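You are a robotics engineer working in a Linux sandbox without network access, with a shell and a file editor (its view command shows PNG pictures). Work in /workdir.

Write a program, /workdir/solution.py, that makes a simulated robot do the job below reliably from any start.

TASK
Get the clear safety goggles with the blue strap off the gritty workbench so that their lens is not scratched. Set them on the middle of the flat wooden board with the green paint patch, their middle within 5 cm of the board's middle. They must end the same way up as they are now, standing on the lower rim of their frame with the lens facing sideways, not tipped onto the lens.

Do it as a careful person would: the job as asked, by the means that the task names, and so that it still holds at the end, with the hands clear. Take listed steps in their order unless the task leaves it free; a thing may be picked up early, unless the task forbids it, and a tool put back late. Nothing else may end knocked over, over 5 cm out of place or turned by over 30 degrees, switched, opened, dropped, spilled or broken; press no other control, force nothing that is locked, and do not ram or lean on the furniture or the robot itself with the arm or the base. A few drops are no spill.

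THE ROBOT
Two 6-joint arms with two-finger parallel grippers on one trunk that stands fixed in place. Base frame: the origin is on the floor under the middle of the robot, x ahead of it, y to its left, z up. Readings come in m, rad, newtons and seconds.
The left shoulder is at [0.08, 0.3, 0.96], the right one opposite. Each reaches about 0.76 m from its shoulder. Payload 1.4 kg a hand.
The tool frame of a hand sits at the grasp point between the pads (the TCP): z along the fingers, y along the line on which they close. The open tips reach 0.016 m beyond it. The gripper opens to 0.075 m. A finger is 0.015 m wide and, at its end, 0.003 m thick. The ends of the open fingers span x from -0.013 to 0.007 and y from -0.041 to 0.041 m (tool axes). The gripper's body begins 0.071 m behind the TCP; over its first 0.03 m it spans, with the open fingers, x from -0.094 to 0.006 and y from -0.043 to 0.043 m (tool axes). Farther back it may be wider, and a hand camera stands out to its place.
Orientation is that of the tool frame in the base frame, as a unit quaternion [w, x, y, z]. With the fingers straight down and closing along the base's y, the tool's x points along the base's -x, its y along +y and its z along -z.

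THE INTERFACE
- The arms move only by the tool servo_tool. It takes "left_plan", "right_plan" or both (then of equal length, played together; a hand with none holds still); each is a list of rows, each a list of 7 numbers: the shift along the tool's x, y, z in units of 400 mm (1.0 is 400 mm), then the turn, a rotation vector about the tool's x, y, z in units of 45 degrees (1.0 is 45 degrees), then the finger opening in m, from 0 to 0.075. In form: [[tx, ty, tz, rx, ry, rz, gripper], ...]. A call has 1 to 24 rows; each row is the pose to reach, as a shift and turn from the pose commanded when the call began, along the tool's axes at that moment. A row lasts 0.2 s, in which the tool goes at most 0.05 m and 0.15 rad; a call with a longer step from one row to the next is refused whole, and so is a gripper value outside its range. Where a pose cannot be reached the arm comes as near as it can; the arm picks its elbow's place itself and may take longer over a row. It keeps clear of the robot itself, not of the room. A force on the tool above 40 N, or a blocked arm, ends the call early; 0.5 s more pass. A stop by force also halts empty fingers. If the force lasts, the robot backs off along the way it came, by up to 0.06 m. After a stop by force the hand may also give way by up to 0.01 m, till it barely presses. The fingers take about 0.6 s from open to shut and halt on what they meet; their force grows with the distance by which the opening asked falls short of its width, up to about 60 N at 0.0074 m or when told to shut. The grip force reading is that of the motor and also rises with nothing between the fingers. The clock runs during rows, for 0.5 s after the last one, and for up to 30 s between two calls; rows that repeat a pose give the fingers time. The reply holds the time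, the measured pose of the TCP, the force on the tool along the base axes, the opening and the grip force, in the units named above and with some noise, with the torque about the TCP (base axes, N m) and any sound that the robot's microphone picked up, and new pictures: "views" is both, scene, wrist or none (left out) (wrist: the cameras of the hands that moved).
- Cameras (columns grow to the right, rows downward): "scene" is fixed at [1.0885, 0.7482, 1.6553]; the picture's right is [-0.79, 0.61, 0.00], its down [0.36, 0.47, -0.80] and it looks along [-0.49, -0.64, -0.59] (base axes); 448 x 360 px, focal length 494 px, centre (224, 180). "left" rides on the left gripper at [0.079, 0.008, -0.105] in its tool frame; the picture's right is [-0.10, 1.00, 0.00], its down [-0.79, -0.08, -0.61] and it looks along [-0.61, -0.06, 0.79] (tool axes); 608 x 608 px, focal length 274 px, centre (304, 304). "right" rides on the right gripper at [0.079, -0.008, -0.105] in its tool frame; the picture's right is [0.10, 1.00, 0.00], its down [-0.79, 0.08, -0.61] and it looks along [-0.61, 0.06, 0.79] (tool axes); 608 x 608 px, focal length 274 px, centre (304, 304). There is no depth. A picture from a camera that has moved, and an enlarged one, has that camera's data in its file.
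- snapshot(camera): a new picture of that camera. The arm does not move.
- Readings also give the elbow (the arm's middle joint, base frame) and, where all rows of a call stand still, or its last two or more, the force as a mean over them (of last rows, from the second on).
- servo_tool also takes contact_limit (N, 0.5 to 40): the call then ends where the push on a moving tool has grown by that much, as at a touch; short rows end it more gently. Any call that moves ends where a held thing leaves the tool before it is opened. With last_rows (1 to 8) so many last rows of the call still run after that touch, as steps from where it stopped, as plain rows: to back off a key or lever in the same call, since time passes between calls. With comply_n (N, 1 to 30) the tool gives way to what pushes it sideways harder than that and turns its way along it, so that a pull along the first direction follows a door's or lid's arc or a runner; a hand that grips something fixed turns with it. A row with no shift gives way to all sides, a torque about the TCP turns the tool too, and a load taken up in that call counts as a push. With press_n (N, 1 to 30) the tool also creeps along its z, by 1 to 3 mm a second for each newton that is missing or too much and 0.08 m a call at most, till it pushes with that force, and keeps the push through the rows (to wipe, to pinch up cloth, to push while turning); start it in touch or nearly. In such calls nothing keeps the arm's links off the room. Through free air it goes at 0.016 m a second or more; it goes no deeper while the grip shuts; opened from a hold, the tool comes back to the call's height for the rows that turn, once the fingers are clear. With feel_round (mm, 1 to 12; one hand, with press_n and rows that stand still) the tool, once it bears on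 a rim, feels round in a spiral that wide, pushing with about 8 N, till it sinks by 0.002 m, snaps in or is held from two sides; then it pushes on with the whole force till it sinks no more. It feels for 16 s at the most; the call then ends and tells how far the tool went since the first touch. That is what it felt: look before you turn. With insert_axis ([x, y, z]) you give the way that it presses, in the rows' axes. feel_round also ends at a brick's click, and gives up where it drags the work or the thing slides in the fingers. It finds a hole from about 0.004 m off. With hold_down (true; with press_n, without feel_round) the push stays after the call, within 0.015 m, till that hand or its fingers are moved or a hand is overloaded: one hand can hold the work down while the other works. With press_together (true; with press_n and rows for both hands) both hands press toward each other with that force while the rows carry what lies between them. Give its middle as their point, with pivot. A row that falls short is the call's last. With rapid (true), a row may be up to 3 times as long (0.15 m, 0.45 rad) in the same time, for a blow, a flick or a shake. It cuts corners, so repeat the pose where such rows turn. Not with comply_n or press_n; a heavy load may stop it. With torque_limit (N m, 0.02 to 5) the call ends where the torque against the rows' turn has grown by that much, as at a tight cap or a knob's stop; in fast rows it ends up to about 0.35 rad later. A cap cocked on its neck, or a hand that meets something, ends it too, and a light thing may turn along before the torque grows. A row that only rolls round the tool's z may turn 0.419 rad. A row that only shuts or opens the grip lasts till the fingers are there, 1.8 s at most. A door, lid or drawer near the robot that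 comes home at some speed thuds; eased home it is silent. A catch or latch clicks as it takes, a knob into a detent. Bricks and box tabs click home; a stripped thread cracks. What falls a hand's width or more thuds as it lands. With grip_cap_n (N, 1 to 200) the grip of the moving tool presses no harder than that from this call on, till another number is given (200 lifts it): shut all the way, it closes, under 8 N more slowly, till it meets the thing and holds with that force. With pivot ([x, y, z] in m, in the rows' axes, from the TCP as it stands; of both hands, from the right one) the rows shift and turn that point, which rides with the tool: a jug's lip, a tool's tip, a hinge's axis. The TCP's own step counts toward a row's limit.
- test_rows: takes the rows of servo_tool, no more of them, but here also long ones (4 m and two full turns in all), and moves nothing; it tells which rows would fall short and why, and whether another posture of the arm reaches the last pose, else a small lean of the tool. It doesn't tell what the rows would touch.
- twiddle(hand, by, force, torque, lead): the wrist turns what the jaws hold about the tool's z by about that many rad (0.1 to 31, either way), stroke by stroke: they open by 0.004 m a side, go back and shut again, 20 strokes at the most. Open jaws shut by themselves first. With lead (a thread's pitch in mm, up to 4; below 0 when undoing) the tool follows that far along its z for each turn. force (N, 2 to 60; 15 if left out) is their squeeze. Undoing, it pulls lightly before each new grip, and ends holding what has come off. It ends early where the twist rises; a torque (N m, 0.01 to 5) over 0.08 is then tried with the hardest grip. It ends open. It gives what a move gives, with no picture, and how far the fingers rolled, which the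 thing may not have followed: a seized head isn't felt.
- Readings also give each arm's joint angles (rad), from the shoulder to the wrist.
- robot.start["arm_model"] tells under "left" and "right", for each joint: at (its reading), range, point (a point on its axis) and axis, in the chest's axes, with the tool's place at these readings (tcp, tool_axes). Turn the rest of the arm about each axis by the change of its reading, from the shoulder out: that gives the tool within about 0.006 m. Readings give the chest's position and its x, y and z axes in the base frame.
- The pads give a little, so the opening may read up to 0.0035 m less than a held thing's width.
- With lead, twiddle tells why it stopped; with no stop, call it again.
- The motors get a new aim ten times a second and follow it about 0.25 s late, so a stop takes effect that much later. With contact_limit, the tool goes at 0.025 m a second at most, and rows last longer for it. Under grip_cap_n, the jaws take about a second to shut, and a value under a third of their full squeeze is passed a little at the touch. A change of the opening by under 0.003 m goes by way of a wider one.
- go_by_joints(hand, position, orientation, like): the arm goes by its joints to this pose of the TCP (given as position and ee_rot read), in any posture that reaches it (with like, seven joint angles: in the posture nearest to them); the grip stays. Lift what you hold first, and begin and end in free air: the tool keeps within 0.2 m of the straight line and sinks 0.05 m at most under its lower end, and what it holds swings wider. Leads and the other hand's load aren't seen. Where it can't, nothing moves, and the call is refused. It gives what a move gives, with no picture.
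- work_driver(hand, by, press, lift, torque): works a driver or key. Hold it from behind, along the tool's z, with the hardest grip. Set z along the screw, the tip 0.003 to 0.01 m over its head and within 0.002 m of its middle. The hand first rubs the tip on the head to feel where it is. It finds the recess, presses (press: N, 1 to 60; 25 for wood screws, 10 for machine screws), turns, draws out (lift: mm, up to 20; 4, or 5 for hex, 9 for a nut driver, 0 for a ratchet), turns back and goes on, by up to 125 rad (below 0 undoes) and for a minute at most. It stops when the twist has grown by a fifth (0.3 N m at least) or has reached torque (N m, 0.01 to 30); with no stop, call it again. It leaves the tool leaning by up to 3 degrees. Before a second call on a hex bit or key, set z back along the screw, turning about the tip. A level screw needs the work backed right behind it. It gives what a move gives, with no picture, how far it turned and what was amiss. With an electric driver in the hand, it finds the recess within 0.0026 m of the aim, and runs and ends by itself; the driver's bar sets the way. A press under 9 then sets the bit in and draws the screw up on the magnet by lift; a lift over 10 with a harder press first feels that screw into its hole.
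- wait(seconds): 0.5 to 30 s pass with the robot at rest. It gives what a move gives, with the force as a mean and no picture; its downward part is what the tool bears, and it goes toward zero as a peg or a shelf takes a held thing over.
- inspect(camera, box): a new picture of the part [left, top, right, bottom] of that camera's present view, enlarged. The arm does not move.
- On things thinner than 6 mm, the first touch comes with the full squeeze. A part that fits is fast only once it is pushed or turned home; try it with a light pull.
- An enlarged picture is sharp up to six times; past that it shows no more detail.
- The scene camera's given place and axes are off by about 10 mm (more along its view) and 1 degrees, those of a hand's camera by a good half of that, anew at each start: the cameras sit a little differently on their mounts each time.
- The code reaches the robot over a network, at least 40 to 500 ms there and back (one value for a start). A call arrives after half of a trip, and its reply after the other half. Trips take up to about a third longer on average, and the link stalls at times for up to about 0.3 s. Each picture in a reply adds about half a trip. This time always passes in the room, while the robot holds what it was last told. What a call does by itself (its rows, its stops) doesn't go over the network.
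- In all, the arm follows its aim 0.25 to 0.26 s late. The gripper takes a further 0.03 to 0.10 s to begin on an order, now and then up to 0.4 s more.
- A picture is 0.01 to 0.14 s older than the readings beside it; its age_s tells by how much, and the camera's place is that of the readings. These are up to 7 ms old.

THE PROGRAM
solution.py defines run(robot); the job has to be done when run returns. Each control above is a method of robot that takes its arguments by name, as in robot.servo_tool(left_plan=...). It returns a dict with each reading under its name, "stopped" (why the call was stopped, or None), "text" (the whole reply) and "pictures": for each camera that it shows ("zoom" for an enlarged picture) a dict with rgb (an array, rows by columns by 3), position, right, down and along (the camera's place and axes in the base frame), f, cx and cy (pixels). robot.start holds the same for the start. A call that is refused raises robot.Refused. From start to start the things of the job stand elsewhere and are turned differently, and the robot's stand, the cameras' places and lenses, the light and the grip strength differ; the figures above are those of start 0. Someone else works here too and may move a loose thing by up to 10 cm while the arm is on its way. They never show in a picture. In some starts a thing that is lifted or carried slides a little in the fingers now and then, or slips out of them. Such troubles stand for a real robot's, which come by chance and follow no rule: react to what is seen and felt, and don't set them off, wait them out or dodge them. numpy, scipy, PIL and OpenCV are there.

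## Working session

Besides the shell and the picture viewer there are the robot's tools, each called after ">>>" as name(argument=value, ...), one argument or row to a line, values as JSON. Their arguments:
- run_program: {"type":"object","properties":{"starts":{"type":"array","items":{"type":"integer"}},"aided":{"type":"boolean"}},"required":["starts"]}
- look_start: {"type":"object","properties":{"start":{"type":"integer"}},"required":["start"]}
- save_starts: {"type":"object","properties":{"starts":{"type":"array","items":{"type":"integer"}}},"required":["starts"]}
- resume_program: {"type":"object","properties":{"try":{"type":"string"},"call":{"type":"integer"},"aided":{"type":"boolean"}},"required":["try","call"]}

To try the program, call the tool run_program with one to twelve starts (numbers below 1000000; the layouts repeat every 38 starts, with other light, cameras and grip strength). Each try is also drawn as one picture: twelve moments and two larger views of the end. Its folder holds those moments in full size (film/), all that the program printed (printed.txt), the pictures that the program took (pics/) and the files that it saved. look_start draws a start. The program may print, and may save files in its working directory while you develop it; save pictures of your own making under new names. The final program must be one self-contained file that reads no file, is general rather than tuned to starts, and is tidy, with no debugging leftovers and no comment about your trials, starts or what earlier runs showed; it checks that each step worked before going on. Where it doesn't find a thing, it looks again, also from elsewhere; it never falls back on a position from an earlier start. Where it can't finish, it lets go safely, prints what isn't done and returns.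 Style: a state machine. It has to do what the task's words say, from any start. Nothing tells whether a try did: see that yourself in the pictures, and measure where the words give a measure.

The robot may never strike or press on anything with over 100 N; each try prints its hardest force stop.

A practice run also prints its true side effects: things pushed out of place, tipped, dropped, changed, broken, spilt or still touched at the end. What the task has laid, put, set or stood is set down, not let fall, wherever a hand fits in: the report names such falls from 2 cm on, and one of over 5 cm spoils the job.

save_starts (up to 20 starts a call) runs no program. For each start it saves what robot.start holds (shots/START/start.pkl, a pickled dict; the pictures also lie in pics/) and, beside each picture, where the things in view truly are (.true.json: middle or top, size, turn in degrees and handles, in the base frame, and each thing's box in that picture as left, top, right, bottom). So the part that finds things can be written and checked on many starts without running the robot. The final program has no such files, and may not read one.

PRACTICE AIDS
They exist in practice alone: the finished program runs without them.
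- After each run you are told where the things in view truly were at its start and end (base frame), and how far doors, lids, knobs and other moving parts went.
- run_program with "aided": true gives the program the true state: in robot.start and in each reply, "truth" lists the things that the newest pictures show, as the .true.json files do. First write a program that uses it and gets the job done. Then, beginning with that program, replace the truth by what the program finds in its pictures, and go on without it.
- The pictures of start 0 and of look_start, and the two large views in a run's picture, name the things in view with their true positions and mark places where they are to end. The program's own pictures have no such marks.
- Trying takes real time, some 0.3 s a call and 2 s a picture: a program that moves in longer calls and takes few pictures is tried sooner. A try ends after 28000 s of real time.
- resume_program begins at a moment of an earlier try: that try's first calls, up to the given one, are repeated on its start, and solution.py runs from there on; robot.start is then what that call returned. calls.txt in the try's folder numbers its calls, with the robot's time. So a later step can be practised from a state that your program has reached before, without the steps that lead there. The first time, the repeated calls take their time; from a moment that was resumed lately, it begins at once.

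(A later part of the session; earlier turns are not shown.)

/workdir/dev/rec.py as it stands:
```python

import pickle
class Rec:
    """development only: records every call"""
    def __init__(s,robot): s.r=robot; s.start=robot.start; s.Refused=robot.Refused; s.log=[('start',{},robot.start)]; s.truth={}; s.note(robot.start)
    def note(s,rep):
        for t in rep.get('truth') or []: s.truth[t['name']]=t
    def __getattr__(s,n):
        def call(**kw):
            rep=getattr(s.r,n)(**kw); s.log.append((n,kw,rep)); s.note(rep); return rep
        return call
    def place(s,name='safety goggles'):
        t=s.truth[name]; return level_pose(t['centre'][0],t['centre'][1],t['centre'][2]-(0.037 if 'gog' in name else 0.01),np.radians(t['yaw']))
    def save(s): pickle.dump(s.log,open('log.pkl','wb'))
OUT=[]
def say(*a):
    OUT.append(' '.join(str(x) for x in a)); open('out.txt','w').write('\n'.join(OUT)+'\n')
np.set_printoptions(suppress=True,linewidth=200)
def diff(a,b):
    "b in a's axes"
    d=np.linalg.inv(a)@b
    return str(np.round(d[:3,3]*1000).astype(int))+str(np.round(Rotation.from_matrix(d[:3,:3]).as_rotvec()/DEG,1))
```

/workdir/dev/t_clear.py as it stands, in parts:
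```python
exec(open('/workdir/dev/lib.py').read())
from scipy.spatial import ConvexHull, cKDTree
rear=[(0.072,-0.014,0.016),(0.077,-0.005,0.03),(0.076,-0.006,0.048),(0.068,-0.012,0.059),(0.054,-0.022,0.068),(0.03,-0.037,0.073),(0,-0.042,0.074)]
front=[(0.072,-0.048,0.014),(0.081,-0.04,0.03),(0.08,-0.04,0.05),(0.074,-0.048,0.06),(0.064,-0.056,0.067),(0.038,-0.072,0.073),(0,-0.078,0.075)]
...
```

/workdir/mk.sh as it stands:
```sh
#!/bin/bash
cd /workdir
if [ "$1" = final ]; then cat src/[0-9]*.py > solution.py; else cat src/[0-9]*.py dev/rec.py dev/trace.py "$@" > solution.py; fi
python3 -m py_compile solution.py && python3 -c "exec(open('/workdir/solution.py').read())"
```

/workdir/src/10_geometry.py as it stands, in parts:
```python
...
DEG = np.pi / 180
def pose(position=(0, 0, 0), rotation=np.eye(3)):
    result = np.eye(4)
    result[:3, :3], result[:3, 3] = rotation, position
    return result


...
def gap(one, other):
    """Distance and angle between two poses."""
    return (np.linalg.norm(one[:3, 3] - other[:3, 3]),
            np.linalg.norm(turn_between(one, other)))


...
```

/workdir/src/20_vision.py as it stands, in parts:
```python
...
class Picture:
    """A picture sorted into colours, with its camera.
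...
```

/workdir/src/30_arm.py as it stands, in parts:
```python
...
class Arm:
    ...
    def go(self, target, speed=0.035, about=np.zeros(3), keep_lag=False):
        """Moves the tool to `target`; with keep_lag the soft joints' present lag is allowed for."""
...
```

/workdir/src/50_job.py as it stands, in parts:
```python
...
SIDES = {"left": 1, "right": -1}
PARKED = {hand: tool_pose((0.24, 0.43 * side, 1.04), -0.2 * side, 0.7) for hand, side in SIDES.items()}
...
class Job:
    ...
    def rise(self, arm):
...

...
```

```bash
                body_touches = lean > 35 * DEG and -way * angle > 240 * DEG - 4.9 * lean
                if not (fingers_touch or body_touches):
                    height = max(point[2], 0.016 * np.cos(lean) + 0.007 * np.sin(lean) + 0.004)
                    grips.append(tool_pose((*point[:2], height), np.arctan2(along[1], along[0]), lean))
                    costs.append(0.04 * abs(abs(angle) - 42 * DEG) + 0.2 * lean ** 4 + poor_view(grips[-1]))
    return np.array(grips), np.array(costs)


GRIPS, GRIP_COSTS = strap_grips()


def carried(place):
    return levelled(place, BENCH_TOP + CARRY_HEIGHT)


def hovering(hand, tools, ground):
    """Tool poses over these at hover height, leant a little farther outward to spare reach."""
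    outward = unit((tools[..., :3, 3] - BASES[hand]) * [1, 1, 0])
    extra = np.clip(42 * DEG - np.arcsin((tools[..., :3, 2] * outward).sum(-1, keepdims=True)), 0, 15 * DEG)
    vectors = extra * np.cross(outward, UP)
    result = tools.copy()
    result[..., :3, :3] = turn(vectors.reshape(-1, 3)).reshape(*vectors.shape, 3) @ tools[..., :3, :3]
    result[..., 2, 3] = ground + HOVER_HEIGHT
    return result


@dataclass
class Move:
    """One pick and set-down, on the board's middle or at a stopover."""
    arm: Arm
    grip: np.ndarray
    place: np.ndarray
    ease: float = -np.inf   # at the hardest point of the way, when the move was chosen
    worth: float = 0.0

    @property
    def on_board(self):
        return self.place[2, 3] > BENCH_TOP + BOARD.THICK / 2


class Planner:
    """Weighs moves for the goggles and the board where they now lie.

    The bench is taken to be safe and free only from `front` to `back`, the strip
    in which the board lies and the goggles `stood`: before it is the edge,
    behind it the tools.
    """

    def __init__(self, arms, goggles, board, stood):
        self.arms, self.goggles, self.board = arms, goggles, board
        self.front = min(transform(stood, GOGGLES.feet)[:, 0].min(), board[0, 3] - 0.03)
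        self.back = max(stood[0, 3] + GOGGLES.REACH, board[0, 3] + abs(board[0, :3]) @ BOARD.HALF)

    def places_on_board(self, offsets, offset_cost):
        """Places along the board with the frame's lower rim well on it, and their costs."""
        places, costs = [], []
        for skew in range(-50, 51, 10):
            for along in offsets:
                for half_turn in (0, np.pi):
                    local = level_pose(0, along, BOARD.THICK, skew * DEG + half_turn)
                    local[0, 3] = -np.clip(transform(local, GOGGLES.feet[:2])[:, 0].mean(), -0.022, 0.022)
                    places.append(self.board @ local)
                    costs.append(SKEW_COSTS[abs(skew)] + offset_cost * abs(along))
        return np.array(places), np.array(costs)

    def stopovers(self):
        """Places where the goggles can stand for a new grip, with their costs."""
        places, costs = map(list, self.places_on_board((-0.055, -0.035, 0.035, 0.055), 0.5))
        for y in np.linspace(self.goggles[1, 3], self.board[1, 3], 13):
            for yaw in np.arange(0, 360, 20) * DEG:
                for margin, cost in ((0.015, 0.04), (0.04, 0.0)):
                    x = self.front + margin - (GOGGLES.feet @ turn(UP * yaw).T)[:, 0].min()
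                    if BOARD.distance(self.board, np.array([x, y, 0])) > GOGGLES.REACH + 0.02:
                        places.append(level_pose(x, y, BENCH_TOP, yaw))
                        costs.append(cost + 2 * max(x + GOGGLES.REACH - self.back, 0))
        return np.array(places), np.array(costs)

    def ease(self, arm, places, grips):
        """How well the arm makes each grip at each place: with leeway, and clear of other things."""
        tools = places[:, None] @ grips[None]
        ground = places[:, None, 2, 3]
        raised = tools.copy()
        raised[..., 2, 3] += BENCH_TOP + CARRY_HEIGHT - ground
        room = np.minimum(arm.leeway(raised), arm.leeway(hovering(arm.hand, tools, ground)))
        corners = HAND_CORNERS @ tools[..., :3, :3].swapaxes(-1, -2) + tools[..., None, :3, 3]
        height = corners[..., 2] - BENCH_TOP
        among_tools = (corners[..., 0] - self.back) * (height < 0.085)
        at_board = (0.02 - BOARD.distance(self.board, corners)) * (height < BOARD.THICK)
        crowding = np.maximum(np.maximum(among_tools, 3 * at_board).max(-1), 0)
        return np.where(room > LEAST_LEEWAY, np.minimum(room, AMPLE_LEEWAY) - 4 * crowding, -np.inf)

    def ease_between(self, arm, grip, place):
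        """The arm's least leeway while it carries the goggles to this place."""
        way = path(arm.hand, carried(self.goggles) @ grip, carried(place) @ grip, 12, np.linalg.inv(grip)[:3, 3])
        room = arm.leeway(way).min()
        return room if room > LEAST_LEEWAY else -np.inf

    def best_move(self, options, holding=False):
        """The best Move among `options`, triples of an arm, its grips and their costs, or None."""
        targets, target_costs = self.places_on_board((-0.016, 0.0, 0.016), 1.5)
        stops, stop_costs = self.stopovers()
        from_stops = [np.minimum(self.ease(arm, stops, GRIPS),
                                 (self.ease(arm, targets, GRIPS) - target_costs[:, None]).max(0)) - GRIP_COSTS
                      for arm in self.arms]
        choices = [(targets, target_costs, np.full(len(targets), np.inf)),
                   (stops, stop_costs + RELAY_COST, np.max(from_stops, axis=(0, 2)))]
        moves = []
        for arm, grips, grip_costs in options:
            at_pick = AMPLE_LEEWAY if holding else self.ease(arm, self.goggles[None], grips)
            for places, costs, onward in choices:
                at_place = self.ease(arm, places, grips)
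                at_ends = np.minimum(at_pick, at_place)
                weakest = np.minimum(at_ends - grip_costs, onward[:, None])
                worth = 0.8 * weakest + 0.1 * (at_pick + at_place) - 0.2 * grip_costs - costs[:, None]
                for i, k in zip(*np.unravel_index(np.argsort(-worth, axis=None)[:60], worth.shape)):
                    if np.isfinite(worth[i, k]):
                        ease = min(at_ends[i, k], self.ease_between(arm, grips[k], places[i]))
                        moves.append(Move(arm, grips[k], places[i], ease, worth[i, k] + ease - at_ends[i, k]))
        return max((move for move in moves if np.isfinite(move.ease)), key=lambda move: move.worth, default=None)

    def still_good(self, move, holding=False):
        """Whether the move is about as easy, as things now lie, as when it was chosen."""
        if not move.on_board and BOARD.distance(self.board, move.place[:3, 3]) < GOGGLES.REACH + 0.005:
            return False
        ends = np.array([move.place] if holding else [self.goggles, move.place])
        ease = min(self.ease(move.arm, ends, move.grip[None]).min(), self.ease_between(move.arm, move.grip, move.place))
        return ease > min(move.ease, 0.12) - 0.04
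EOF
cat > src/50_job.py <<'EOF'


# ---------------------------------------------------------------------------
# The job
# ---------------------------------------------------------------------------

SIDES = {"left": 1, "right": -1}
PARKED = {hand: tool_pose((0.24, 0.43 * side, 1.04), -0.2 * side, 0.7) for hand, side in SIDES.items()}
LOOKOUTS = [(hand, tool_pose((x, y * side, z), -heading * side, 0.55))
            for x, y, z, heading in ((0.3, 0.2, 1.11, 0.2), (0.32, 0.4, 1.08, 0.2), (0.28, 0.05, 1.09, 0.3))
            for hand, side in (("right", -1), ("left", 1))]
APPROACH_OPENING, RELEASE_OPENING = 0.042, 0.034
STRAP_WIDTHS = (0.0015, 0.012)      # openings that mean the strap is between the fingers
NEAR_MIDDLE, UPRIGHT = 0.04, 5 * DEG
MOST_ROUNDS = 8


class State(Enum):
    SURVEY = auto()
    PLAN = auto()
    APPROACH = auto()
    DESCEND = auto()
    GRIP = auto()
    LIFT = auto()
    CARRY = auto()
    AIM = auto()
    LOWER = auto()
    RELEASE = auto()
    CHECK = auto()
    RECOVER = auto()
    ABANDON = auto()
    DONE = auto()
    FAILED = auto()


# How often a state may be entered in one round, from a survey to the next.
MOST_VISITS = {State.PLAN: 5, State.APPROACH: 8, State.DESCEND: 4, State.LIFT: 8, State.CARRY: 30,
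               State.AIM: 10, State.RECOVER: 3}


class Job:
    """The state machine: each state is the method of its name and returns the next state."""

    def __init__(self, robot):
        self.robot = robot
        self.arms = {hand: Arm(robot, hand) for hand in SIDES}
        self.goggles = self.board = self.move = None
        self.stood = None                       # where the goggles were found on the bench
        self.picked = None                      # where they were last taken up
        self.held = None                        # their pose in tool axes while they are gripped
        self.shunned = np.zeros(len(GRIPS))     # extra cost of grips that have failed
        self.rounds, self.visits = 0, Counter()
        self.trouble = "every try went wrong"

    @property
    def arm(self):
        return self.move.arm

    def run(self):
        state = State.SURVEY
        while state not in (State.DONE, State.FAILED):
            self.visits[state] += 1
            if self.visits[State.ABANDON] > 2:
                state = self.fail("the arm could not be moved")
            elif self.visits[state] > MOST_VISITS.get(state, np.inf):
                state = State.ABANDON
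            else:
                try:
                    state = getattr(self, state.name.lower())()
                except (Stopped, self.robot.Refused) as reason:
                    print(f"{state.name} was cut short: {reason}")
                    state = State.RECOVER
        self.finish(state is State.DONE)

    def fail(self, trouble):
        self.trouble = trouble
        return State.FAILED

    # Seeing

    def picture(self, camera, box=None):
        """A new picture of a camera, or an enlarged one of the part `box` of its view."""
        if box is None:
            shot = self.robot.snapshot(camera=camera)["pictures"][camera]
        else:
            shot = self.robot.inspect(camera=camera, box=box)["pictures"]["zoom"]
        if camera in self.arms:
            return self.arms[camera].picture(shot)
        return Picture(shot, pose(shot["position"]), [0.008] * 3 + [0.7 * DEG] * 3)

    def close_up(self, camera, overview, *places):
        """An enlarged picture of the part of the camera's view around these places."""
        pixels, depths = overview.project(np.array(places)[:, :3, 3] + 0.02 * UP)
        half = 0.19 * overview.f / depths[:, None]
        box = np.r_[np.clip((pixels - half).min(0), 0, overview.size - 40),
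                    np.clip((pixels + half).max(0), 40, overview.size)]
        return self.picture(camera, [int(edge) for edge in box])

    def viewpoints(self, lookouts):
        """Cameras with a picture each: the fixed one, then the hands', each taken to its lookout."""
        yield "scene", self.picture("scene")
        for hand, lookout in lookouts:
            self.park_all(but=[hand] + [self.arm.hand] * (self.held is not None) if self.move else [hand])
            self.arms[hand].go(lookout)
            yield hand, self.picture(hand)

    def locate(self, thing, behind=None):
        """The thing's place, from the first picture that leaves no doubt or else the best one.

        `behind` is where the goggles stand, if they may hide a part of it.
        """
        def uncovered(picture):
            return picture if behind is None else picture.without(behind)

        found = []
        for camera, overview in self.viewpoints(LOOKOUTS):
            for rough in search(thing, uncovered(overview))[:2]:
                picture = uncovered(self.close_up(camera, overview, rough.place))
                found += [rough, fit(thing, picture, rough.place, STANDING), *search(thing, picture)[:1]]
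                if thing is GOGGLES and best_of(found).match < SURE:
                    found.append(find_tilted(picture, rough.place))
                if best_of(found).match > SURE:
                    return best_of(found).place
        return best_of(found).place if found and best_of(found).match > LIKELY else None

    def see_both(self, spread):
        """Measures goggles and board against each other from outside; tells if it worked."""
        idle = [hand for hand in SIDES if self.held is None or hand != self.arm.hand]
        lookouts = []
        for x, y, z in ((0.27, 0.38, 1.08), (0.4, 0.42, 1.06)):
            for hand in idle:
                ahead, aside = self.goggles[:2, 3] - (x, y * SIDES[hand])
                lookouts.append((hand, tool_pose((x, y * SIDES[hand], z), np.arctan2(aside, ahead), 0.3)))
        for camera, overview in self.viewpoints(lookouts):
            picture = self.close_up(camera, overview, self.goggles, self.board)
            both = find_both(picture, self.goggles, spread, self.board)
            if both:
                self.goggles = both[0]
                self.note_board(both[1])
                return True
        return False

    def note_board(self, seen):
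        """Takes over the board's pose; a place that was chosen on it goes along."""
        board = level_pose(*seen[:3, 3], yaw_of(self.board) + wrapped(2 * (yaw_of(seen) - yaw_of(self.board))) / 2)
        if self.move and self.move.on_board:
            self.move.place = board @ np.linalg.inv(self.board) @ self.move.place
        self.board = board

    def see_standing(self):
        """Updates the goggles and the hand's true pose from the hand's camera; tells if it worked."""
        arm = self.arm
        level = tilt_of(self.goggles) < UPRIGHT
        expected = self.resting(self.goggles) if level else self.goggles
        sighting = find_again(GOGGLES, self.picture(arm.hand), expected, STANDING if level else LOOSE)
        if sighting is None:
            return False
        arm.learn(sighting.mount)
        self.goggles = arm.tool @ sighting.relative
        return True

    def see_held(self):
        """Updates how the goggles sit in the fingers; tells if they are still there."""
        held = find_held(self.picture(self.arm.hand), self.held) if self.holding() else None
        if held is not None:
            self.held, self.goggles = held, self.arm.tool @ held
        return held is not None

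    def see_hanging(self, spread):
        """Corrects the hand's true pose by where the held goggles are seen over the board."""
        seen = self.see_both(spread)
        if seen:
            self.arm.learn(self.goggles @ np.linalg.inv(self.held))
        return seen

    def holding(self):
        return self.held is not None and STRAP_WIDTHS[0] < self.arm.opening < STRAP_WIDTHS[1]

    def resting(self, goggles):
        """These goggles standing level on what lies under them."""
        over_board = BOARD.distance(self.board, goggles[:3, 3]) < 0.03
        return levelled(goggles, BOARD_TOP if over_board else BENCH_TOP)

    def miss(self):
        """How far the goggles are from their place across and along the board, and turned from it."""
        across, along, _ = abs((self.goggles - self.move.place)[:3, 3] @ self.board[:3, :3])
        return np.array([across, along, gap(self.goggles, self.move.place)[1]])

    # Moving

    def rise(self, arm):
        """Takes the hand up out of the way of everything on the bench."""
        if arm.tool[2, 3] < BOARD_TOP + HOVER_HEIGHT - 0.01:
            arm.go(hovering(arm.hand, arm.tool, BOARD_TOP), speed=0.014, keep_lag=True)

    def park_all(self, but=()):
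        for hand, arm in self.arms.items():
            if hand not in but and gap(arm.tool, PARKED[hand])[0] > 0.04:
                self.rise(arm)
                arm.go(PARKED[hand])

    def bring(self, place, speed, exactly=False):
        """Moves the held goggles to this pose, turning them about their middle."""
        target = place @ np.linalg.inv(self.held)
        self.arm.go(target, speed, about=self.held[:3, 3], keep_lag=True)
        if exactly:
            self.arm.settle(target)
        self.goggles = self.arm.tool @ self.held

    def set_down(self, place):
        """Stands the held goggles on this place, going the last of the way straight down."""
        self.bring(shifted(place, 0.009 * UP), speed=0.006, exactly=True)
        self.arm.sink(self.goggles[2, 3] - place[2, 3] + 0.004)
        self.goggles = self.arm.tool @ self.held

    def let_go(self):
        self.held = None
        self.arm.set_grip(RELEASE_OPENING)
        self.rise(self.arm)

    def planner(self):
        return Planner(list(self.arms.values()), self.goggles, self.board, self.stood)

    def adapt_move(self):
        """Chooses another place where a slip or a moved board has made this one hard; tells if there is one."""
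        planner = self.planner()
        move = replace(self.move, grip=np.linalg.inv(self.held))
        if not planner.still_good(move, holding=True):
            move = planner.best_move([(move.arm, move.grip[None], np.zeros(1))], holding=True)
        self.move = move or self.move
        return move is not None

    # States

    def survey(self):
        """Finds goggles and board anywhere on the bench."""
        self.rounds += 1
        if self.rounds > MOST_ROUNDS:
            return State.FAILED
        self.park_all()
        self.move = None
        self.visits.clear()
        self.goggles = self.locate(GOGGLES)
        if self.goggles is None:
            return self.fail("they are nowhere to be seen standing upright")
        self.board = self.locate(BOARD, behind=self.goggles)
        if self.board is None:
            return self.fail("the painted board is nowhere to be seen")
        if self.stood is None:
            self.stood = self.goggles
        return State.CHECK if BOARD.distance(self.board, self.goggles[:3, 3]) < 0.06 else State.PLAN

    def plan(self):
        options = [(arm, GRIPS, GRIP_COSTS + self.shunned) for arm in self.arms.values()]
        self.move = self.planner().best_move(options)
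        return State.APPROACH if self.move else self.fail("no arm can bring them there")

    def approach(self):
        """Hovers over the strap and looks where the goggles are now."""
        arm, grip = self.arm, self.move.grip
        self.park_all(but=[arm.hand])
        arm.grip = APPROACH_OPENING
        arm.go(hovering(arm.hand, self.goggles @ grip, self.goggles[2, 3]))
        if not self.see_standing():
            return State.ABANDON
        if not self.planner().still_good(self.move):
            return State.PLAN
        return State.APPROACH if np.linalg.norm((self.goggles @ grip - arm.tool)[:2, 3]) > 0.025 else State.DESCEND

    def descend(self):
        """Takes the open fingers down on either side of the strap."""
        arm, grip = self.arm, self.move.grip
        for step in range(4):
            target = self.goggles @ grip
            if step == 0:
                arm.go(path(arm.hand, target, hovering(arm.hand, target, self.goggles[2, 3]), 5)[1], 0.015, keep_lag=True)
            else:
                arm.go(target, 0.008, keep_lag=True)
                arm.settle(target)
            expected = self.goggles
            if not self.see_standing() or gap(self.goggles, expected)[0] > 0.02:
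                self.rise(arm)
                return State.APPROACH
            distance, angle = gap(arm.tool, self.goggles @ grip)
            if distance < 0.004 and angle < 4 * DEG:
                return State.GRIP
        return State.GRIP if distance < 0.007 and angle < 8 * DEG else State.ABANDON

    def grip(self):
        self.picked, self.held = self.goggles, np.linalg.inv(self.arm.tool) @ self.goggles
        self.arm.set_grip(0.0)
        return State.LIFT if self.see_held() else State.ABANDON

    def lift(self):
        """Raises the goggles clear of bench and board and sets them level."""
        self.bring(carried(self.goggles), speed=0.01, exactly=True)
        return State.CARRY if self.see_held() else State.RECOVER

    def carry(self):
        """Takes the goggles one short leg toward their place, watching them for slips."""
        if self.goggles[2, 3] < BENCH_TOP + CARRY_HEIGHT - 0.008 or tilt_of(self.goggles) > 6 * DEG:
            return State.LIFT
        if not self.adapt_move():
            return State.ABANDON
        arm, goal = self.arm, carried(self.move.place)
        start, end = carried(self.goggles) @ self.move.grip, goal @ self.move.grip
        legs = int(max(gap(self.goggles, goal)[0] / 0.09, abs(spin_between(arm.hand, start, end)) / (45 * DEG))) + 1
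        self.bring(path(arm.hand, start, end, legs, self.held[:3, 3])[0] @ self.held, speed=0.015, exactly=legs == 1)
        if not self.see_held():
            return State.RECOVER
        return State.AIM if legs == 1 else State.CARRY

    def aim(self):
        """Makes sure that the goggles hang over their place."""
        if not self.see_hanging(HANGING):
            return State.ABANDON
        near = (self.miss() < (0.012, 0.015, 8 * DEG)).all()
        move = replace(self.move, grip=np.linalg.inv(self.held))
        return State.LOWER if near and self.planner().still_good(move, holding=True) else State.CARRY

    def lower(self):
        """Stands the goggles down and, before letting go, makes sure that they are in their place."""
        self.set_down(self.move.place)
        if not self.see_held():
            return State.RECOVER
        if self.see_hanging(HANGING) and not (self.miss() < (0.008, 0.015, 8 * DEG)).all():
            return State.LIFT
        return State.RELEASE

    def release(self):
        self.goggles = self.resting(self.goggles)
        self.let_go()
        return State.CHECK if self.move.on_board else State.SURVEY

    def check(self):
        """With the hands clear, sees whether the goggles stand upright on the board's middle."""
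        self.park_all()
        if tilt_of(self.goggles) < UPRIGHT:
            self.goggles = self.resting(self.goggles)
        if not self.see_both(HANGING):
            return State.SURVEY
        offset = (self.goggles - self.board)[:2, 3]
        return State.DONE if np.linalg.norm(offset) < NEAR_MIDDLE and tilt_of(self.goggles) < UPRIGHT else State.PLAN

    def recover(self):
        """After a slip or a stop: goes on if the strap is still held, else starts afresh."""
        if self.holding():
            return State.LIFT if self.see_held() else State.ABANDON
        if self.move:
            self.let_go()
        return State.SURVEY

    def abandon(self):
        """Gives up a move that does not work, and shuns its grip from now on."""
        if self.move:
            self.shunned += [0.08 * (np.array(gap(grip, self.move.grip)) < (0.02, 30 * DEG)).all() for grip in GRIPS]
            self.put_back()
        return State.SURVEY

    def put_back(self):
        """Stands what is held where it was taken from, and takes the hand away."""
        if self.holding():
            if gap(self.arm.tool @ self.held, self.picked)[0] > 0.008:
                self.bring(carried(self.arm.tool @ self.held), speed=0.01)
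                self.bring(carried(self.picked), speed=0.015)
                self.set_down(self.picked)
        self.let_go()

    def finish(self, done):
        try:
            if self.held is not None:
                if self.holding():
                    self.set_down(self.resting(self.arm.tool @ self.held))
                self.let_go()
            self.park_all()
        except (Stopped, self.robot.Refused) as reason:
            print(f"The hands could not be taken clear: {reason}")
        print("Done: the goggles stand on the middle of the board." if done else
              f"Not done: the goggles are not known to stand on the middle of the board, as {self.trouble}.")


def run(robot):
    Job(robot).run()
EOF
python3 - <<'EOF'
p='/workdir/src/30_arm.py'; s=open(p).read()
a=s.index('    def set_grip(')
s=s[:a]+'''    def sink(self, depth):
        """Goes slowly straight down, with no regard to where the tool has got to."""
        self.play(np.r_[path(self.hand, self.aim, shifted(self.aim, -depth * UP), 5), [shifted(self.aim, -depth * UP)]])

    def set_grip(self, opening):
        self.grip = opening
        self.play(np.array([self.aim] * 3))

    def picture(self, shot):
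        """The Picture for a shot of the hand's camera, which is placed by the fingers seen in it."""
        if self.finger_contrast < 0.45 and self.opening > 0.03 and shot["f"] < 0.5 * len(shot["rgb"]):
            offset, contrast = camera_offset(Picture(shot, self.read, np.ones(6)), self.opening)
            if contrast > max(self.finger_contrast, 0.25):
                self.camera_offset, self.finger_contrast = offset, contrast
        picture = Picture(shot, self.read, [0.004] * 3 + [(1.5 if self.error_known else 4) * DEG] * 3,
                          self.camera_offset)
        picture.mount = self.tool
        return picture

    def learn(self, tool):
        """Takes over the tool's true pose as it was seen."""
        shift = np.clip(tool[:3, 3] - self.read[:3, 3], -SHIFT_LIMITS, SHIFT_LIMITS)
        self.error, self.error_known = np.r_[shift, turn_between(self.read, tool)], True
'''
s=s.replace('''WIDE_OPEN = 0.075
''','''WIDE_OPEN = 0.075
SHIFT_LIMITS = np.array([0.05, 0.05, 0.012])    # how far a picture may put the tool from its reading
''')
s=s.replace('''

class OutOfReach(Stopped):
    """A move ended early at the end of a joint."""
''','').replace('raise OutOfReach','raise Stopped')
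open(p,'w').write(s)
EOF
cat > dev/trace.py <<'EOF'

# development only
import time as _time
def _ginfo(G):
    a=np.arctan2(G[0,3],G[1,3]-0.003); lean=np.arccos(-G[2,2]); h=-G[:3,0]; t=np.array([np.cos(a),-np.sin(a),0])
    return f"a{a/DEG:.0f}{'to' if (h@t)*a>0 else 'aw'} l{lean/DEG:.0f}"
def _e(a,b,mod=360):
    return f"{np.round((a[:3,3]-b[:3,3])*1000).astype(int)} {(np.degrees(yaw_of(a)-yaw_of(b))+mod/2)%mod-mod/2:.0f}d"
_SEEN=[]; _FITS=[]; _R=None
def _spy(name):
    f=globals()[name]
    def g(*a):
        r=f(*a); pic=[x for x in a if isinstance(x,Picture)][0]
        _FITS.append((len(_R.log)-1,name,[x.name if hasattr(x,'name') else None if x is pic else x for x in a],(pic.mount,pic.on_mount,pic.slack),(r.place,r.mount,r.agreement,r.evidence) if isinstance(r,Sighting) else r))
        if name=='find_again': _SEEN.append(f"{a[0].name[0]}{r.agreement:.2f}"+(f"*{r.evidence:.1f}" if r.evidence<0.95 else '') if r else a[0].name[0]+'-')
        if name=='find_tilted': _SEEN.append(f"T{r.match:.2f}")
        if name=='find_held': _SEEN.append('h-' if r is None else 'h%.0f/%.0f'%(gap(np.linalg.inv(r),np.linalg.inv(a[1]))[0]*1000,gap(r,a[1])[1]/DEG))
        if name=='find_both' and r and len(_R.truth):
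            t=np.linalg.inv(_R.place('old painted board'))@_R.place(); e=np.linalg.inv(r[1])@r[0]
            if abs(wrapped(yaw_of(t)-yaw_of(e)))>2: e=level_pose(0,0,0,np.pi)@e
            _SEEN.append(f"<{_R.log[-1][1]['camera'][0]} {_e(e,t)} t{tilt_of(e)/DEG:.0f}/{_R.truth['safety goggles']['tilt']}>")
        return r
    globals()[name]=g
for _n in ('find_again','find_held','find_both','find_tilted'): _spy(_n)
def _wrap(name):
    f=getattr(Job,name)
    def g(self):
        t=_time.process_time(); n=len(self.robot.log); nxt='EXC'
        try:
            r=f(self); nxt=r.name; return r
        except Exception as e:
            nxt='EXC '+str(e)[:70]; raise
        finally:
            R=self.robot; msg=f"{name}>{nxt} c{len(R.log)-1} {' '.join(_SEEN)}"; _SEEN.clear()
            if _time.process_time()-t>8: msg+=f" {_time.process_time()-t:.0f}s"
            if len(R.truth) and self.goggles is not None and self.board is not None and 'safety goggles' in R.truth and 'old painted board' in R.truth and name!='plan':
                g_,b_=R.place(),R.place('old painted board')
                msg+=f" | g{_e(self.goggles,g_)} t{tilt_of(self.goggles)/DEG:.0f}/{R.truth['safety goggles']['tilt']} z{(g_[2,3]-0.86)*1000:.0f}"
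                if name=='survey': msg+=f" b{_e(self.board,b_,180)}"
                if name in('lower','check'): rel=np.linalg.inv(b_)@g_; msg+=f" rel{_e(rel,np.eye(4),180)} lobes{transform(rel,GOGGLES.feet[:2])[:,0].mean()*1000:.0f}"
            if self.move and (name=='plan' or name=='carry' and self.move.worth!=getattr(self,'_w',None)):
                m=self.move; rel=np.linalg.inv(self.board)@m.place; self._w=m.worth
                msg+=f" | {m.arm.hand} {_ginfo(m.grip)} e{m.ease:.2f} w{m.worth:.2f} {_e(rel,np.eye(4),180) if m.on_board else 'via'+str(np.round(m.place[:2,3],2))}"
            if self.move and name in('approach','aim'): msg+=f" err{np.round(self.arm.error[3:]/DEG,1)}"
            say(msg)
    setattr(Job,name,g)
for _s in State:
    if _s not in (State.DONE,State.FAILED): _wrap(_s.name.lower())
def run(robot):
    global _R
    _R=robot=Rec(robot)
    try: Job(robot).run()
    finally: robot.save(); pickle.dump(_FITS,open('fits.pkl','wb'))
EOF
python3 - <<'EOF'
p='/workdir/dev/t_plan.py'; s=open(p).read()
s=s.replace("def desc(m,g,b):\n    rel=np.linalg.inv(b)@m.place","def desc(m,g,b):\n    rel=np.linalg.inv(b)@m.place; m.final=m.on_board and abs(rel[1,3])<0.02")
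s=s.replace("w{m.worth:5.2f}","w{m.worth:5.2f} e{m.ease:.2f}").replace("Planner(arms,g,b)","Planner(arms,g,b,g0)").replace("out=[]","out=[]; g0=g")
open(p,'w').write(s)
EOF
./mk.sh && python3 dev/t_plan.py; python3 - <<'EOF'
import json,glob
for f in glob.glob('/workdir/runs/008_start17/pics/*zoom*.json')[:2]+glob.glob('/workdir/runs/008_start17/pics/*right*.json')[:1]: print(f,open(f).read()[:600])
EOF
```

```text
/workdir/runs/008_start17/pics/178_zoom.json {"position": [0.9887, -0.2317, 1.4906], "right": [0.289, 0.9573, 0.0], "down": [0.6082, -0.1836, -0.7723], "along": [-0.7393, 0.2232, -0.6353], "f": 847.8, "cx": 113.4, "cy": 51.4, "age_s": 0.113}
/workdir/runs/008_start17/pics/153_zoom.json {"position": [0.9887, -0.2317, 1.4906], "right": [0.289, 0.9573, 0.0], "down": [0.6082, -0.1836, -0.7723], "along": [-0.7393, 0.2232, -0.6353], "f": 820.4, "cx": 102.1, "cy": 61.4, "age_s": 0.09}
/workdir/runs/008_start17/pics/294_right.json {"position": [0.3464, -0.0491, 0.9426], "right": [-0.0395, 0.9909, 0.129], "down": [0.144, -0.122, 0.982], "along": [0.9888, 0.0574, -0.1379], "f": 274.2, "cx": 304.0, "cy": 304.0, "age_s": 0.094}Traceback (most recent call last):
  File "<string>", line 1, in <module>
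    exec(open('/workdir/solution.py').read())
    ~~~~^^^^^^^^^^^^^^^^^^^^^^^^^^^^^^^^^^^^^
  File "<string>", line 333, in <module>
  File "<string>", line 217, in __init__
NameError: name 'ConvexHull' is not defined
```

```bash
cd /workdir && head -22 src/00_head.py; grep -n "ConvexHull" src/*.py solution.py; ls src; head -30 solution.py
```

```text
"""Stands the safety goggles on the middle of the painted board.

The goggles are only ever held by their strap, kept upright and carried just
clear of the bench, so nothing touches the lens. The fixed camera finds goggles
and board; from then on the hand's camera guides every step, since the arms
are soft and their readings are off by some degrees. Where no single arm
reaches from the goggles to the board, they are stood down once on the way and
taken up by the other arm.
"""

src/20_vision.py:126:        self.walls = ConvexHull(self.frame).equations
solution.py:217:        self.walls = ConvexHull(self.frame).equations
00_head.py
10_geometry.py
20_vision.py
25_mount.py
30_arm.py
40_plan.py
50_job.py
"""Stands the safety goggles on the middle of the painted board.

The goggles are only ever held by their strap, kept upright and carried just
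clear of the bench, so nothing touches the lens. The fixed camera finds goggles
and board; from then on the hand's camera guides every step, since the arms
are soft and their readings are off by some degrees. Where no single arm
reaches from the goggles to the board, they are stood down once on the way and
taken up by the other arm.
"""

from dataclasses import dataclass, replace
from enum import Enum, auto

import cv2
import numpy as np
from scipy.interpolate import CubicSpline
from scipy.ndimage import maximum_filter, uniform_filter1d
from scipy.spatial.transform import Rotation

# ---------------------------------------------------------------------------
# Poses (4 x 4 matrices, base frame unless said otherwise)
# ---------------------------------------------------------------------------

UP = np.array([0.0, 0.0, 1.0])
DEG = np.pi / 180


def pose(position=(0, 0, 0), rotation=np.eye(3)):
    result = np.eye(4)
    result[:3, :3], result[:3, 3] = rotation, position
```

```bash
cd /workdir && python3 - <<'EOF'
p='/workdir/src/10_geometry.py'; s=open(p).read()
s=s.replace('''from dataclasses import dataclass, replace
''','''from collections import Counter
from copy import copy
from dataclasses import dataclass, replace
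''').replace('''from scipy.spatial.transform''','''from scipy.spatial import ConvexHull
from scipy.spatial.transform''')
open(p,'w').write(s)
p='/workdir/src/30_arm.py'; s=open(p).read()
s=s.replace('''    def picture(self, shot):
        """The Picture for a shot of the hand's camera, which is placed by the fingers seen in it."""
        if self.finger_contrast < 0.45 and self.opening > 0.03 and shot["f"] < 0.5 * len(shot["rgb"]):
''','''    def place_camera(self, shot):
        """Places the hand's camera by the open fingers in its picture, till they have shown clearly."""
        if self.finger_contrast < 0.45 and self.opening > 0.03:
''').replace('''                self.camera_offset, self.finger_contrast = offset, contrast
''','''                self.camera_offset, self.finger_contrast = offset, contrast

    def picture(self, shot):
''')
open(p,'w').write(s)
p='/workdir/src/50_job.py'; s=open(p).read()
s=s.replace('''        if camera in self.arms:
            return self.arms[camera].picture(shot)
        return Picture(shot, pose(shot["position"]), [0.008] * 3 + [0.7 * DEG] * 3)
''','''        if camera == "scene":
            return Picture(shot, pose(shot["position"]), [0.008] * 3 + [0.7 * DEG] * 3)
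        if box is None:
            self.arms[camera].place_camera(shot)
        return self.arms[camera].picture(shot)
''')
s=s.replace('''            self.park_all(but=[hand] + [self.arm.hand] * (self.held is not None) if self.move else [hand])
''','''            self.park_all(but=hand)
''')
s=s.replace('''    def park_all(self, but=()):
        for hand, arm in self.arms.items():
            if hand not in but and gap(arm.tool, PARKED[hand])[0] > 0.04:
                self.rise(arm)
                arm.go(PARKED[hand])
''','''    def idle_hands(self):
        return [hand for hand in SIDES if self.held is None or hand != self.arm.hand]

    def park_all(self, but=None):
        for hand in self.idle_hands():
            arm = self.arms[hand]
            if hand != but and gap(arm.tool, PARKED[hand])[0] > 0.04:
                self.rise(arm)
                arm.go(PARKED[hand])
''').replace("self.park_all(but=[arm.hand])","self.park_all(but=arm.hand)")
s=s.replace('''        idle = [hand for hand in SIDES if self.held is None or hand != self.arm.hand]
''','').replace("for hand in idle:","for hand in self.idle_hands():")
open(p,'w').write(s)
EOF
./mk.sh && python3 dev/t_plan.py
```

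```text
0 r a  57 to l 46 FIN w 0.02 e0.13 lee 0.29 0.13 spin   12 skew -40 off -22,-16 1.0
1 r a -38 aw l 18 FIN w 0.20 e0.20 lee 0.37 0.24 spin   67 skew -30 off -20,-0 1.7
2 l a -38 aw l 26 FIN w 0.19 e0.20 lee 0.29 0.36 spin   62 skew  30 off -20,0 1.5
4 l a -48 aw l 26 FIN w 0.18 e0.20 lee 0.20 0.42 spin   31 skew  30 off 20,0 1.4
6 r a -38 aw l 26 via w 0.11 e0.20 lee 0.26 0.34 spin   89 0.51,-0.02,0.86 || l a  38 to l 26 FIN w 0.19 e0.20 lee 0.23 0.46 spin   -0 skew  30 off -20,0 2.8
7 r a  38 to l 18 FIN w 0.19 e0.20 lee 0.35 0.20 spin   40 skew -30 off -20,0 1.3
8 r a -38 to l 18 via w 0.11 e0.20 lee 0.32 0.20 spin    5 0.48,-0.03,0.86 || l a  38 aw l 26 FIN w 0.19 e0.20 lee 0.24 0.31 spin  -29 skew  30 off -20,0 2.8
9 r a -38 aw l  9 FIN w 0.20 e0.20 lee 0.28 0.21 spin   30 skew  30 off -20,0 1.2
10 r a -57 aw l 33 via w-0.07 e0.10 lee 0.10 0.27 spin  109 0.58,-0.05,0.86 || l a  13 to l 46 FIN w 0.07 e0.18 lee 0.18 0.68 spin   -5 skew  30 off 20,0 2.1
11 r a  26 aw l 26 via w 0.07 e0.20 lee 0.39 0.21 spin  -41 0.52,-0.03,0.86 || l a  38 aw l 33 FIN w 0.17 e0.20 lee 0.26 0.39 spin   61 skew  30 off 20,0 2.0
12 r a  38 aw l 26 FIN w 0.19 e0.20 lee 0.45 0.32 spin   -9 skew  30 off -20,-0 1.1
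13 r a  48 to l 33 FIN w 0.17 e0.20 lee 0.24 0.21 spin  130 skew -40 off 22,0 1.3
14 r a  57 to l 46 FIN w 0.03 e0.18 lee 0.38 0.18 spin  111 skew -50 off -22,-16 1.3
15 r a -26 aw l 26 FIN w 0.18 e0.20 lee 0.46 0.21 spin   92 skew -30 off 20,-0 1.7
16 l a -38 to l 33 FIN w 0.18 e0.20 lee 0.24 0.43 spin   86 skew -30 off 20,0 1.3
17 r a -48 aw l 18 FIN w 0.19 e0.20 lee 0.34 0.21 spin   33 skew  40 off -22,0 1.0
19 r a  48 aw l 26 FIN w 0.19 e0.20 lee 0.38 0.22 spin  -30 skew  30 off 20,0 1.2
20 r a  48 aw l 26 via w 0.03 e0.16 lee 0.17 0.16 spin -117 0.51,-0.12,0.86 || r a -38 to l 40 FIN w 0.13 e0.20 lee 0.60 0.20 spin  -14 skew -30 off -20,-16 2.5
21 r a -38 to l 33 via w 0.10 e0.20 lee 0.51 0.24 spin    5 0.53,0.01,0.86 || l a  38 aw l 26 FIN w 0.19 e0.20 lee 0.20 0.35 spin   69 skew -30 off -20,0 3.5
22 r a -26 aw l 33 FIN w 0.14 e0.20 lee 0.40 0.20 spin  101 skew -40 off 22,16 1.3
23 r a -38 to l 18 via w 0.10 e0.20 lee 0.34 0.26 spin    9 0.47,-0.04,0.86 || l a  38 aw l 26 FIN w 0.19 e0.20 lee 0.26 0.45 spin    9 skew  30 off 20,0 3.2
24 r a -38 to l 18 FIN w 0.20 e0.20 lee 0.21 0.20 spin   79 skew -30 off -20,0 1.1
25 l a -57 aw l 33 FIN w 0.03 e0.09 lee 0.09 0.51 spin    2 skew  30 off 20,-0 1.4
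26 l a -38 aw l 18 FIN w 0.20 e0.20 lee 0.25 0.24 spin  -30 skew  30 off 20,0 1.2
27 r a -38 to l 33 FIN w 0.15 e0.20 lee 0.51 0.20 spin   25 skew -30 off 20,16 1.4
28 r a -26 aw l 40 FIN w 0.13 e0.20 lee 0.23 0.21 spin  158 skew  30 off 20,0 1.7
29 l a -38 aw l 26 FIN w 0.19 e0.20 lee 0.22 0.35 spin  100 skew  30 off -20,0 1.3
30 r a  38 aw l  0 via w 0.12 e0.20 lee 0.22 0.21 spin  -48 0.42,-0.06,0.86 || l a  38 aw l 18 FIN w 0.20 e0.20 lee 0.26 0.36 spin   23 skew  30 off 20,0 3.1
31 r a -38 to l 40 FIN w 0.15 e0.20 lee 0.56 0.26 spin  -24 skew -40 off 22,-0 1.3
32 r a -48 aw l 18 via w 0.11 e0.20 lee 0.21 0.24 spin   97 0.46,0.02,0.86 || l a  38 to l 18 FIN w 0.20 e0.20 lee 0.26 0.36 spin   43 skew -30 off 20,0 3.2
33 r a -38 aw l 18 FIN w 0.20 e0.20 lee 0.31 0.28 spin   18 skew  30 off 20,0 1.5
35 r a -38 to l 26 via w 0.07 e0.20 lee 0.37 0.34 spin  -15 0.49,-0.02,0.86 || l a  38 aw l 26 FIN w 0.19 e0.20 lee 0.24 0.33 spin   65 skew  30 off -20,-0 2.7
36 l a -48 aw l 18 FIN w 0.19 e0.20 lee 0.22 0.34 spin   84 skew  30 off -20,0 1.1
37 r a -38 to l 26 via w 0.11 e0.20 lee 0.33 0.29 spin  -26 0.50,-0.02,0.86 || l a  38 aw l 26 FIN w 0.19 e0.20 lee 0.22 0.32 spin   37 skew  30 off 20,-0 2.3
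```

```bash
cd /workdir && sed -i 's/(0.008, 0.015, 8 \* DEG)/(0.008, 0.01, 8 * DEG)/' src/50_job.py && ./mk.sh
```

```text
(no output)
```

>>> run_program(
  starts=[17,6,0,10],
  aided=true,
)

```text
start 17: the program ran to its end; ended at 345 s after 237 calls; force stops 0; side effects: none; picture: runs/011_start17/film.png
truly, at the start (base frame, m): safety goggles middle [0.478, -0.189, 0.897], turned 10.0 degrees; old painted board middle [0.481, 0.059, 0.87], turned 3.0 degrees; oilstone middle [0.652, 0.23, 0.876], turned -90.0 degrees; paring chisel middle [0.735, 0.21, 0.87], turned 84.0 degrees; pine block middle [0.655, -0.285, 0.895], turned -90.0 degrees; wedge carton middle [0.721, 0.443, 0.918], turned -111.0 degrees; left screw thread middle [0.655, -0.005, 0.91], slid to -0.0075 (shut -0.008, open 0.0); left screw middle [0.655, -0.005, 0.917], turned to -1080.0 degrees (shut -1080.0, open 0.0); right screw middle [0.655, -0.085, 0.909], turned to 0.0 degrees (shut -1080.0, open 0.0); marked pine rail middle [0.815, 0.2, 0.88], turned -90.0 degrees; beech block with a brass plate middle [0.655, -0.045, 0.883], turned -90.0 degrees; oil can middle [0.5, -0.32, 0.533], turned 70.0 degrees
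truly, at the end (base frame, m): safety goggles middle [0.467, 0.055, 0.917], turned 153.0 degrees; old painted board middle [0.481, 0.059, 0.87], turned 3.0 degrees; mortar lump middle [0.613, -0.465, 0.865], turned -40.0 degrees
truly, parts that move: left screw thread slides from -8 (shut) to 0 (open) mm: -7.5 at the start, -7.5 to -7.5 on the way, -7.5 at the end; left screw turns from -1080 (shut) to 0 (open) degrees: -1080 at the start, -1080 to -1080 on the way, -1080 at the end; right screw turns from -1080 (shut) to 0 (open) degrees: 0 at the start, 0 to 0 on the way, 0 at the end; nail slides from 0 (shut) to 29 (open) mm: 0 at the start, 0 to 0 on the way, 0 at the end
Done: the goggles stand on the middle of the board.

start 6: the program ran to its end; ended at 664 s after 504 calls; force stops 0; side effects: none; picture: runs/011_start6/film.png
truly, at the start (base frame, m): safety goggles middle [0.527, -0.265, 0.897], turned -49.0 degrees; old painted board middle [0.447, 0.228, 0.87], turned 10.0 degrees; big screwdriver middle [0.405, 0.592, 0.896], turned -172.0 degrees; wide chisel middle [0.435, 0.646, 0.882], turned 178.0 degrees; ash tool handle middle [0.313, 0.682, 0.896], turned -78.0 degrees; oak chisel middle [0.438, 0.666, 0.901], turned 21.0 degrees; mortar lump middle [0.682, -0.403, 0.864], turned -90.0 degrees; mortar lump middle [0.663, -0.465, 0.865], turned -40.0 degrees; pine block middle [0.705, -0.285, 0.895], turned -90.0 degrees; oilstone middle [0.702, 0.23, 0.876], turned -90.0 degrees; stubby screwdriver middle [0.341, 0.718, 0.886], turned 97.0 degrees; orange pliers middle [0.461, 0.694, 0.899], turned -155.0 degrees; tool tub middle [0.434, 0.7, 0.902], turned -90.0 degrees; mortise chisel middle [0.51, 0.7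, 0.888], turned -162.0 degrees
truly, at the end (base frame, m): safety goggles middle [0.539, -0.011, 0.897], turned 59.0 degrees; old painted board middle [0.447, 0.228, 0.87], turned 10.0 degrees; big screwdriver middle [0.405, 0.592, 0.896], turned -172.0 degrees; ash tool handle middle [0.313, 0.682, 0.896], turned -78.0 degrees; wide chisel middle [0.435, 0.646, 0.882], turned 178.0 degrees; stubby screwdriver middle [0.341, 0.718, 0.886], turned 97.0 degrees; oak chisel middle [0.438, 0.666, 0.901], turned 21.0 degrees; small chisel middle [0.397, 0.67, 0.869], turned -178.0 degrees; orange pliers middle [0.461, 0.694, 0.899], turned -155.0 degrees; tool tub middle [0.434, 0.7, 0.902], turned -90.0 degrees; rusty bolster middle [0.462, 0.726, 0.906], turned 178.0 degrees; beech tool handle middle [0.346, 0.779, 0.9], turned -8.0 degrees; weathered packer middle [0.35, 0.777, 0.874], turned 179.0 degrees; striped screwdriver middle [0.307, 0.807, 0.93], turned 175.0 degrees; mortise chisel middle [0.51, 0.7, 0.888], turned -162.0 degrees; red screwdriver middle [0.364, 0.799, 0.881], turned 173.0 degrees
truly, parts that move: nail slides from 0 (shut) to 29 (open) mm: 0 at the start, 0 to 0 on the way, 0 at the end; right screw turns from -1080 (shut) to 0 (open) degrees: 0 at the start, 0 to 0 on the way, 0 at the end; left screw turns from -1080 (shut) to 0 (open) degrees: -1080 at the start, -1080 to -1080 on the way, -1080 at the end; left screw thread slides from -8 (shut) to 0 (open) mm: -7.5 at the start, -7.5 to -7.5 on the way, -7.5 at the end
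AIM was cut short: the right arm is at the end of its reach
AIM was cut short: the right arm is at the end of its reach
AIM was cut short: the right arm is at the end of its reach
AIM was cut short: the right arm is at the end of its reach
AIM was cut short: the right arm is at the end of its reach
AIM was cut short: the right arm is at the end of its reach
AIM was cut short: the right arm is at the end of its reach
AIM was cut short: the right arm is at the end of its reach
AIM was cut short: the right arm is at the end of its reach
AIM was cut short: the right arm is at the end of its reach
AIM was cut short: the right arm is at the end of its reach
AIM was cut short: the right arm is at the end of its reach
AIM was cut short: the right arm is at the end of its reach
AIM was cut short: the right arm is at the end of its reach
AIM was cut short: the right arm is at the end of its reach
AIM was cut short: the right arm is at the end of its reach
AIM was cut short: the right arm is at the end of its reach
AIM was cut short: the right arm is at the end of its reach
AIM was cut short: the right arm is at the end of its reach
AIM was cut short: the right arm is at the end of its reach
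LOWER was cut short: the right arm is at the end of its reach
LOWER was cut short: the right arm is at the end of its reach
LOWER was cut short: the right arm is at the end of its reach
LOWER was cut short: the right arm is at the end of its reach
Not done: the goggles are not known to stand on the middle of the board, as every try went wrong.

start 0: the program ran to its end; ended at 128 s after 83 calls; force stops 0; side effects: none; picture: runs/011_start0/film.png
truly, at the start (base frame, m): safety goggles middle [0.621, -0.104, 0.897], turned 134.0 degrees; old painted board middle [0.541, 0.167, 0.87], turned 6.0 degrees; oilstone middle [0.802, 0.28, 0.876], turned -90.0 degrees; pine block middle [0.805, -0.235, 0.895], turned -90.0 degrees; nail middle [0.805, -0.18, 0.946], slid to 0.0 (shut 0.0, open 0.029)
truly, at the end (base frame, m): safety goggles middle [0.563, 0.172, 0.917], turned -142.0 degrees; old painted board middle [0.541, 0.167, 0.87], turned 6.0 degrees; vice screw bar middle [0.428, -0.78, 0.906], turned to 0.0 degrees (shut 0.0, open 200.0); vice jaw middle [0.503, -0.78, 0.93], slid to 0.0 (shut 0.0, open 0.08)
truly, parts that move: nail slides from 0 (shut) to 29 (open) mm: 0 at the start, 0 to 0 on the way, 0 at the end; vice screw bar turns from 0 (shut) to 200 (open) degrees: 0 at the start, 0 to 0 on the way, 0 at the end; right screw turns from -1080 (shut) to 0 (open) degrees: 0 at the start, 0 to 0 on the way, 0 at the end; left screw turns from -1080 (shut) to 0 (open) degrees: -1080 at the start, -1080 to -1080 on the way, -1080 at the end; left screw thread slides from -8 (shut) to 0 (open) mm: -7.5 at the start, -7.5 to -7.5 on the way, -7.5 at the end; vice jaw slides from 0 (shut) to 80 (open) mm: 0 at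 the start, 0 to 0 on the way, 0 at the end
Done: the goggles stand on the middle of the board.

start 10: the program ran to its end; ended at 456 s after 355 calls; force stops 0; side effects: none; picture: runs/011_start10/film.png
truly, at the start (base frame, m): safety goggles middle [0.551, -0.302, 0.897], turned -89.0 degrees; old painted board middle [0.569, 0.207, 0.87], turned 165.0 degrees; ash tool handle middle [0.413, 0.632, 0.896], turned -78.0 degrees; oak chisel middle [0.538, 0.616, 0.901], turned 21.0 degrees; dark chisel middle [0.383, 0.663, 0.871], turned -85.0 degrees; tool tub middle [0.534, 0.65, 0.902], turned -90.0 degrees; rusty bolster middle [0.562, 0.676, 0.906], turned 178.0 degrees; oilstone middle [0.802, 0.18, 0.876], turned -90.0 degrees; grey bolster middle [0.65, 0.664, 0.914], turned -99.0 degrees
truly, at the end (base frame, m): safety goggles middle [0.568, -0.041, 0.897], turned 158.0 degrees; old painted board middle [0.569, 0.207, 0.87], turned 165.0 degrees; ash tool handle middle [0.413, 0.632, 0.896], turned -78.0 degrees; dark chisel middle [0.383, 0.663, 0.871], turned -85.0 degrees; stubby screwdriver middle [0.441, 0.668, 0.886], turned 97.0 degrees; big screwdriver middle [0.505, 0.542, 0.896], turned -172.0 degrees; wide chisel middle [0.535, 0.596, 0.882], turned 178.0 degrees; oak chisel middle [0.538, 0.616, 0.901], turned 21.0 degrees; long-nose pliers middle [0.516, 0.67, 0.881], turned -146.0 degrees; striped screwdriver middle [0.407, 0.757, 0.93], turned 175.0 degrees; beech tool handle middle [0.446, 0.729, 0.9], turned -8.0 degrees; orange pliers middle [0.561, 0.644, 0.899], turned -155.0 degrees; tool tub middle [0.534, 0.65, 0.902], turned -90.0 degrees; weathered packer middle [0.45, 0.727, 0.874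], turned 179.0 degrees; rusty bolster middle [0.562, 0.676, 0.906], turned 178.0 degrees; red screwdriver middle [0.464, 0.749, 0.881], turned 173.0 degrees
truly, parts that move: nail slides from 0 (shut) to 29 (open) mm: 0 at the start, 0 to 0 on the way, 0 at the end; right screw turns from -1080 (shut) to 0 (open) degrees: 0 at the start, 0 to 0 on the way, 0 at the end; left screw turns from -1080 (shut) to 0 (open) degrees: -1080 at the start, -1080 to -1080 on the way, -1080 at the end; left screw thread slides from -8 (shut) to 0 (open) mm: -7.5 at the start, -7.5 to -7.5 on the way, -7.5 at the end
AIM was cut short: the left arm is at the end of its reach
AIM was cut short: the left arm is at the end of its reach
AIM was cut short: the left arm is at the end of its reach
AIM was cut short: the left arm is at the end of its reach
AIM was cut short: the left arm is at the end of its reach
AIM was cut short: the left arm is at the end of its reach
AIM was cut short: the left arm is at the end of its reach
AIM was cut short: the left arm is at the end of its reach
LIFT was cut short: stopped in row 2 (right hand): the held thing left the tool; the commanded pose is now the measured one
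ABANDON was cut short: the right arm is at the end of its reach
ABANDON was cut short: the right arm is at the end of its reach
Not done: the goggles are not known to stand on the middle of the board, as every try went wrong.
```

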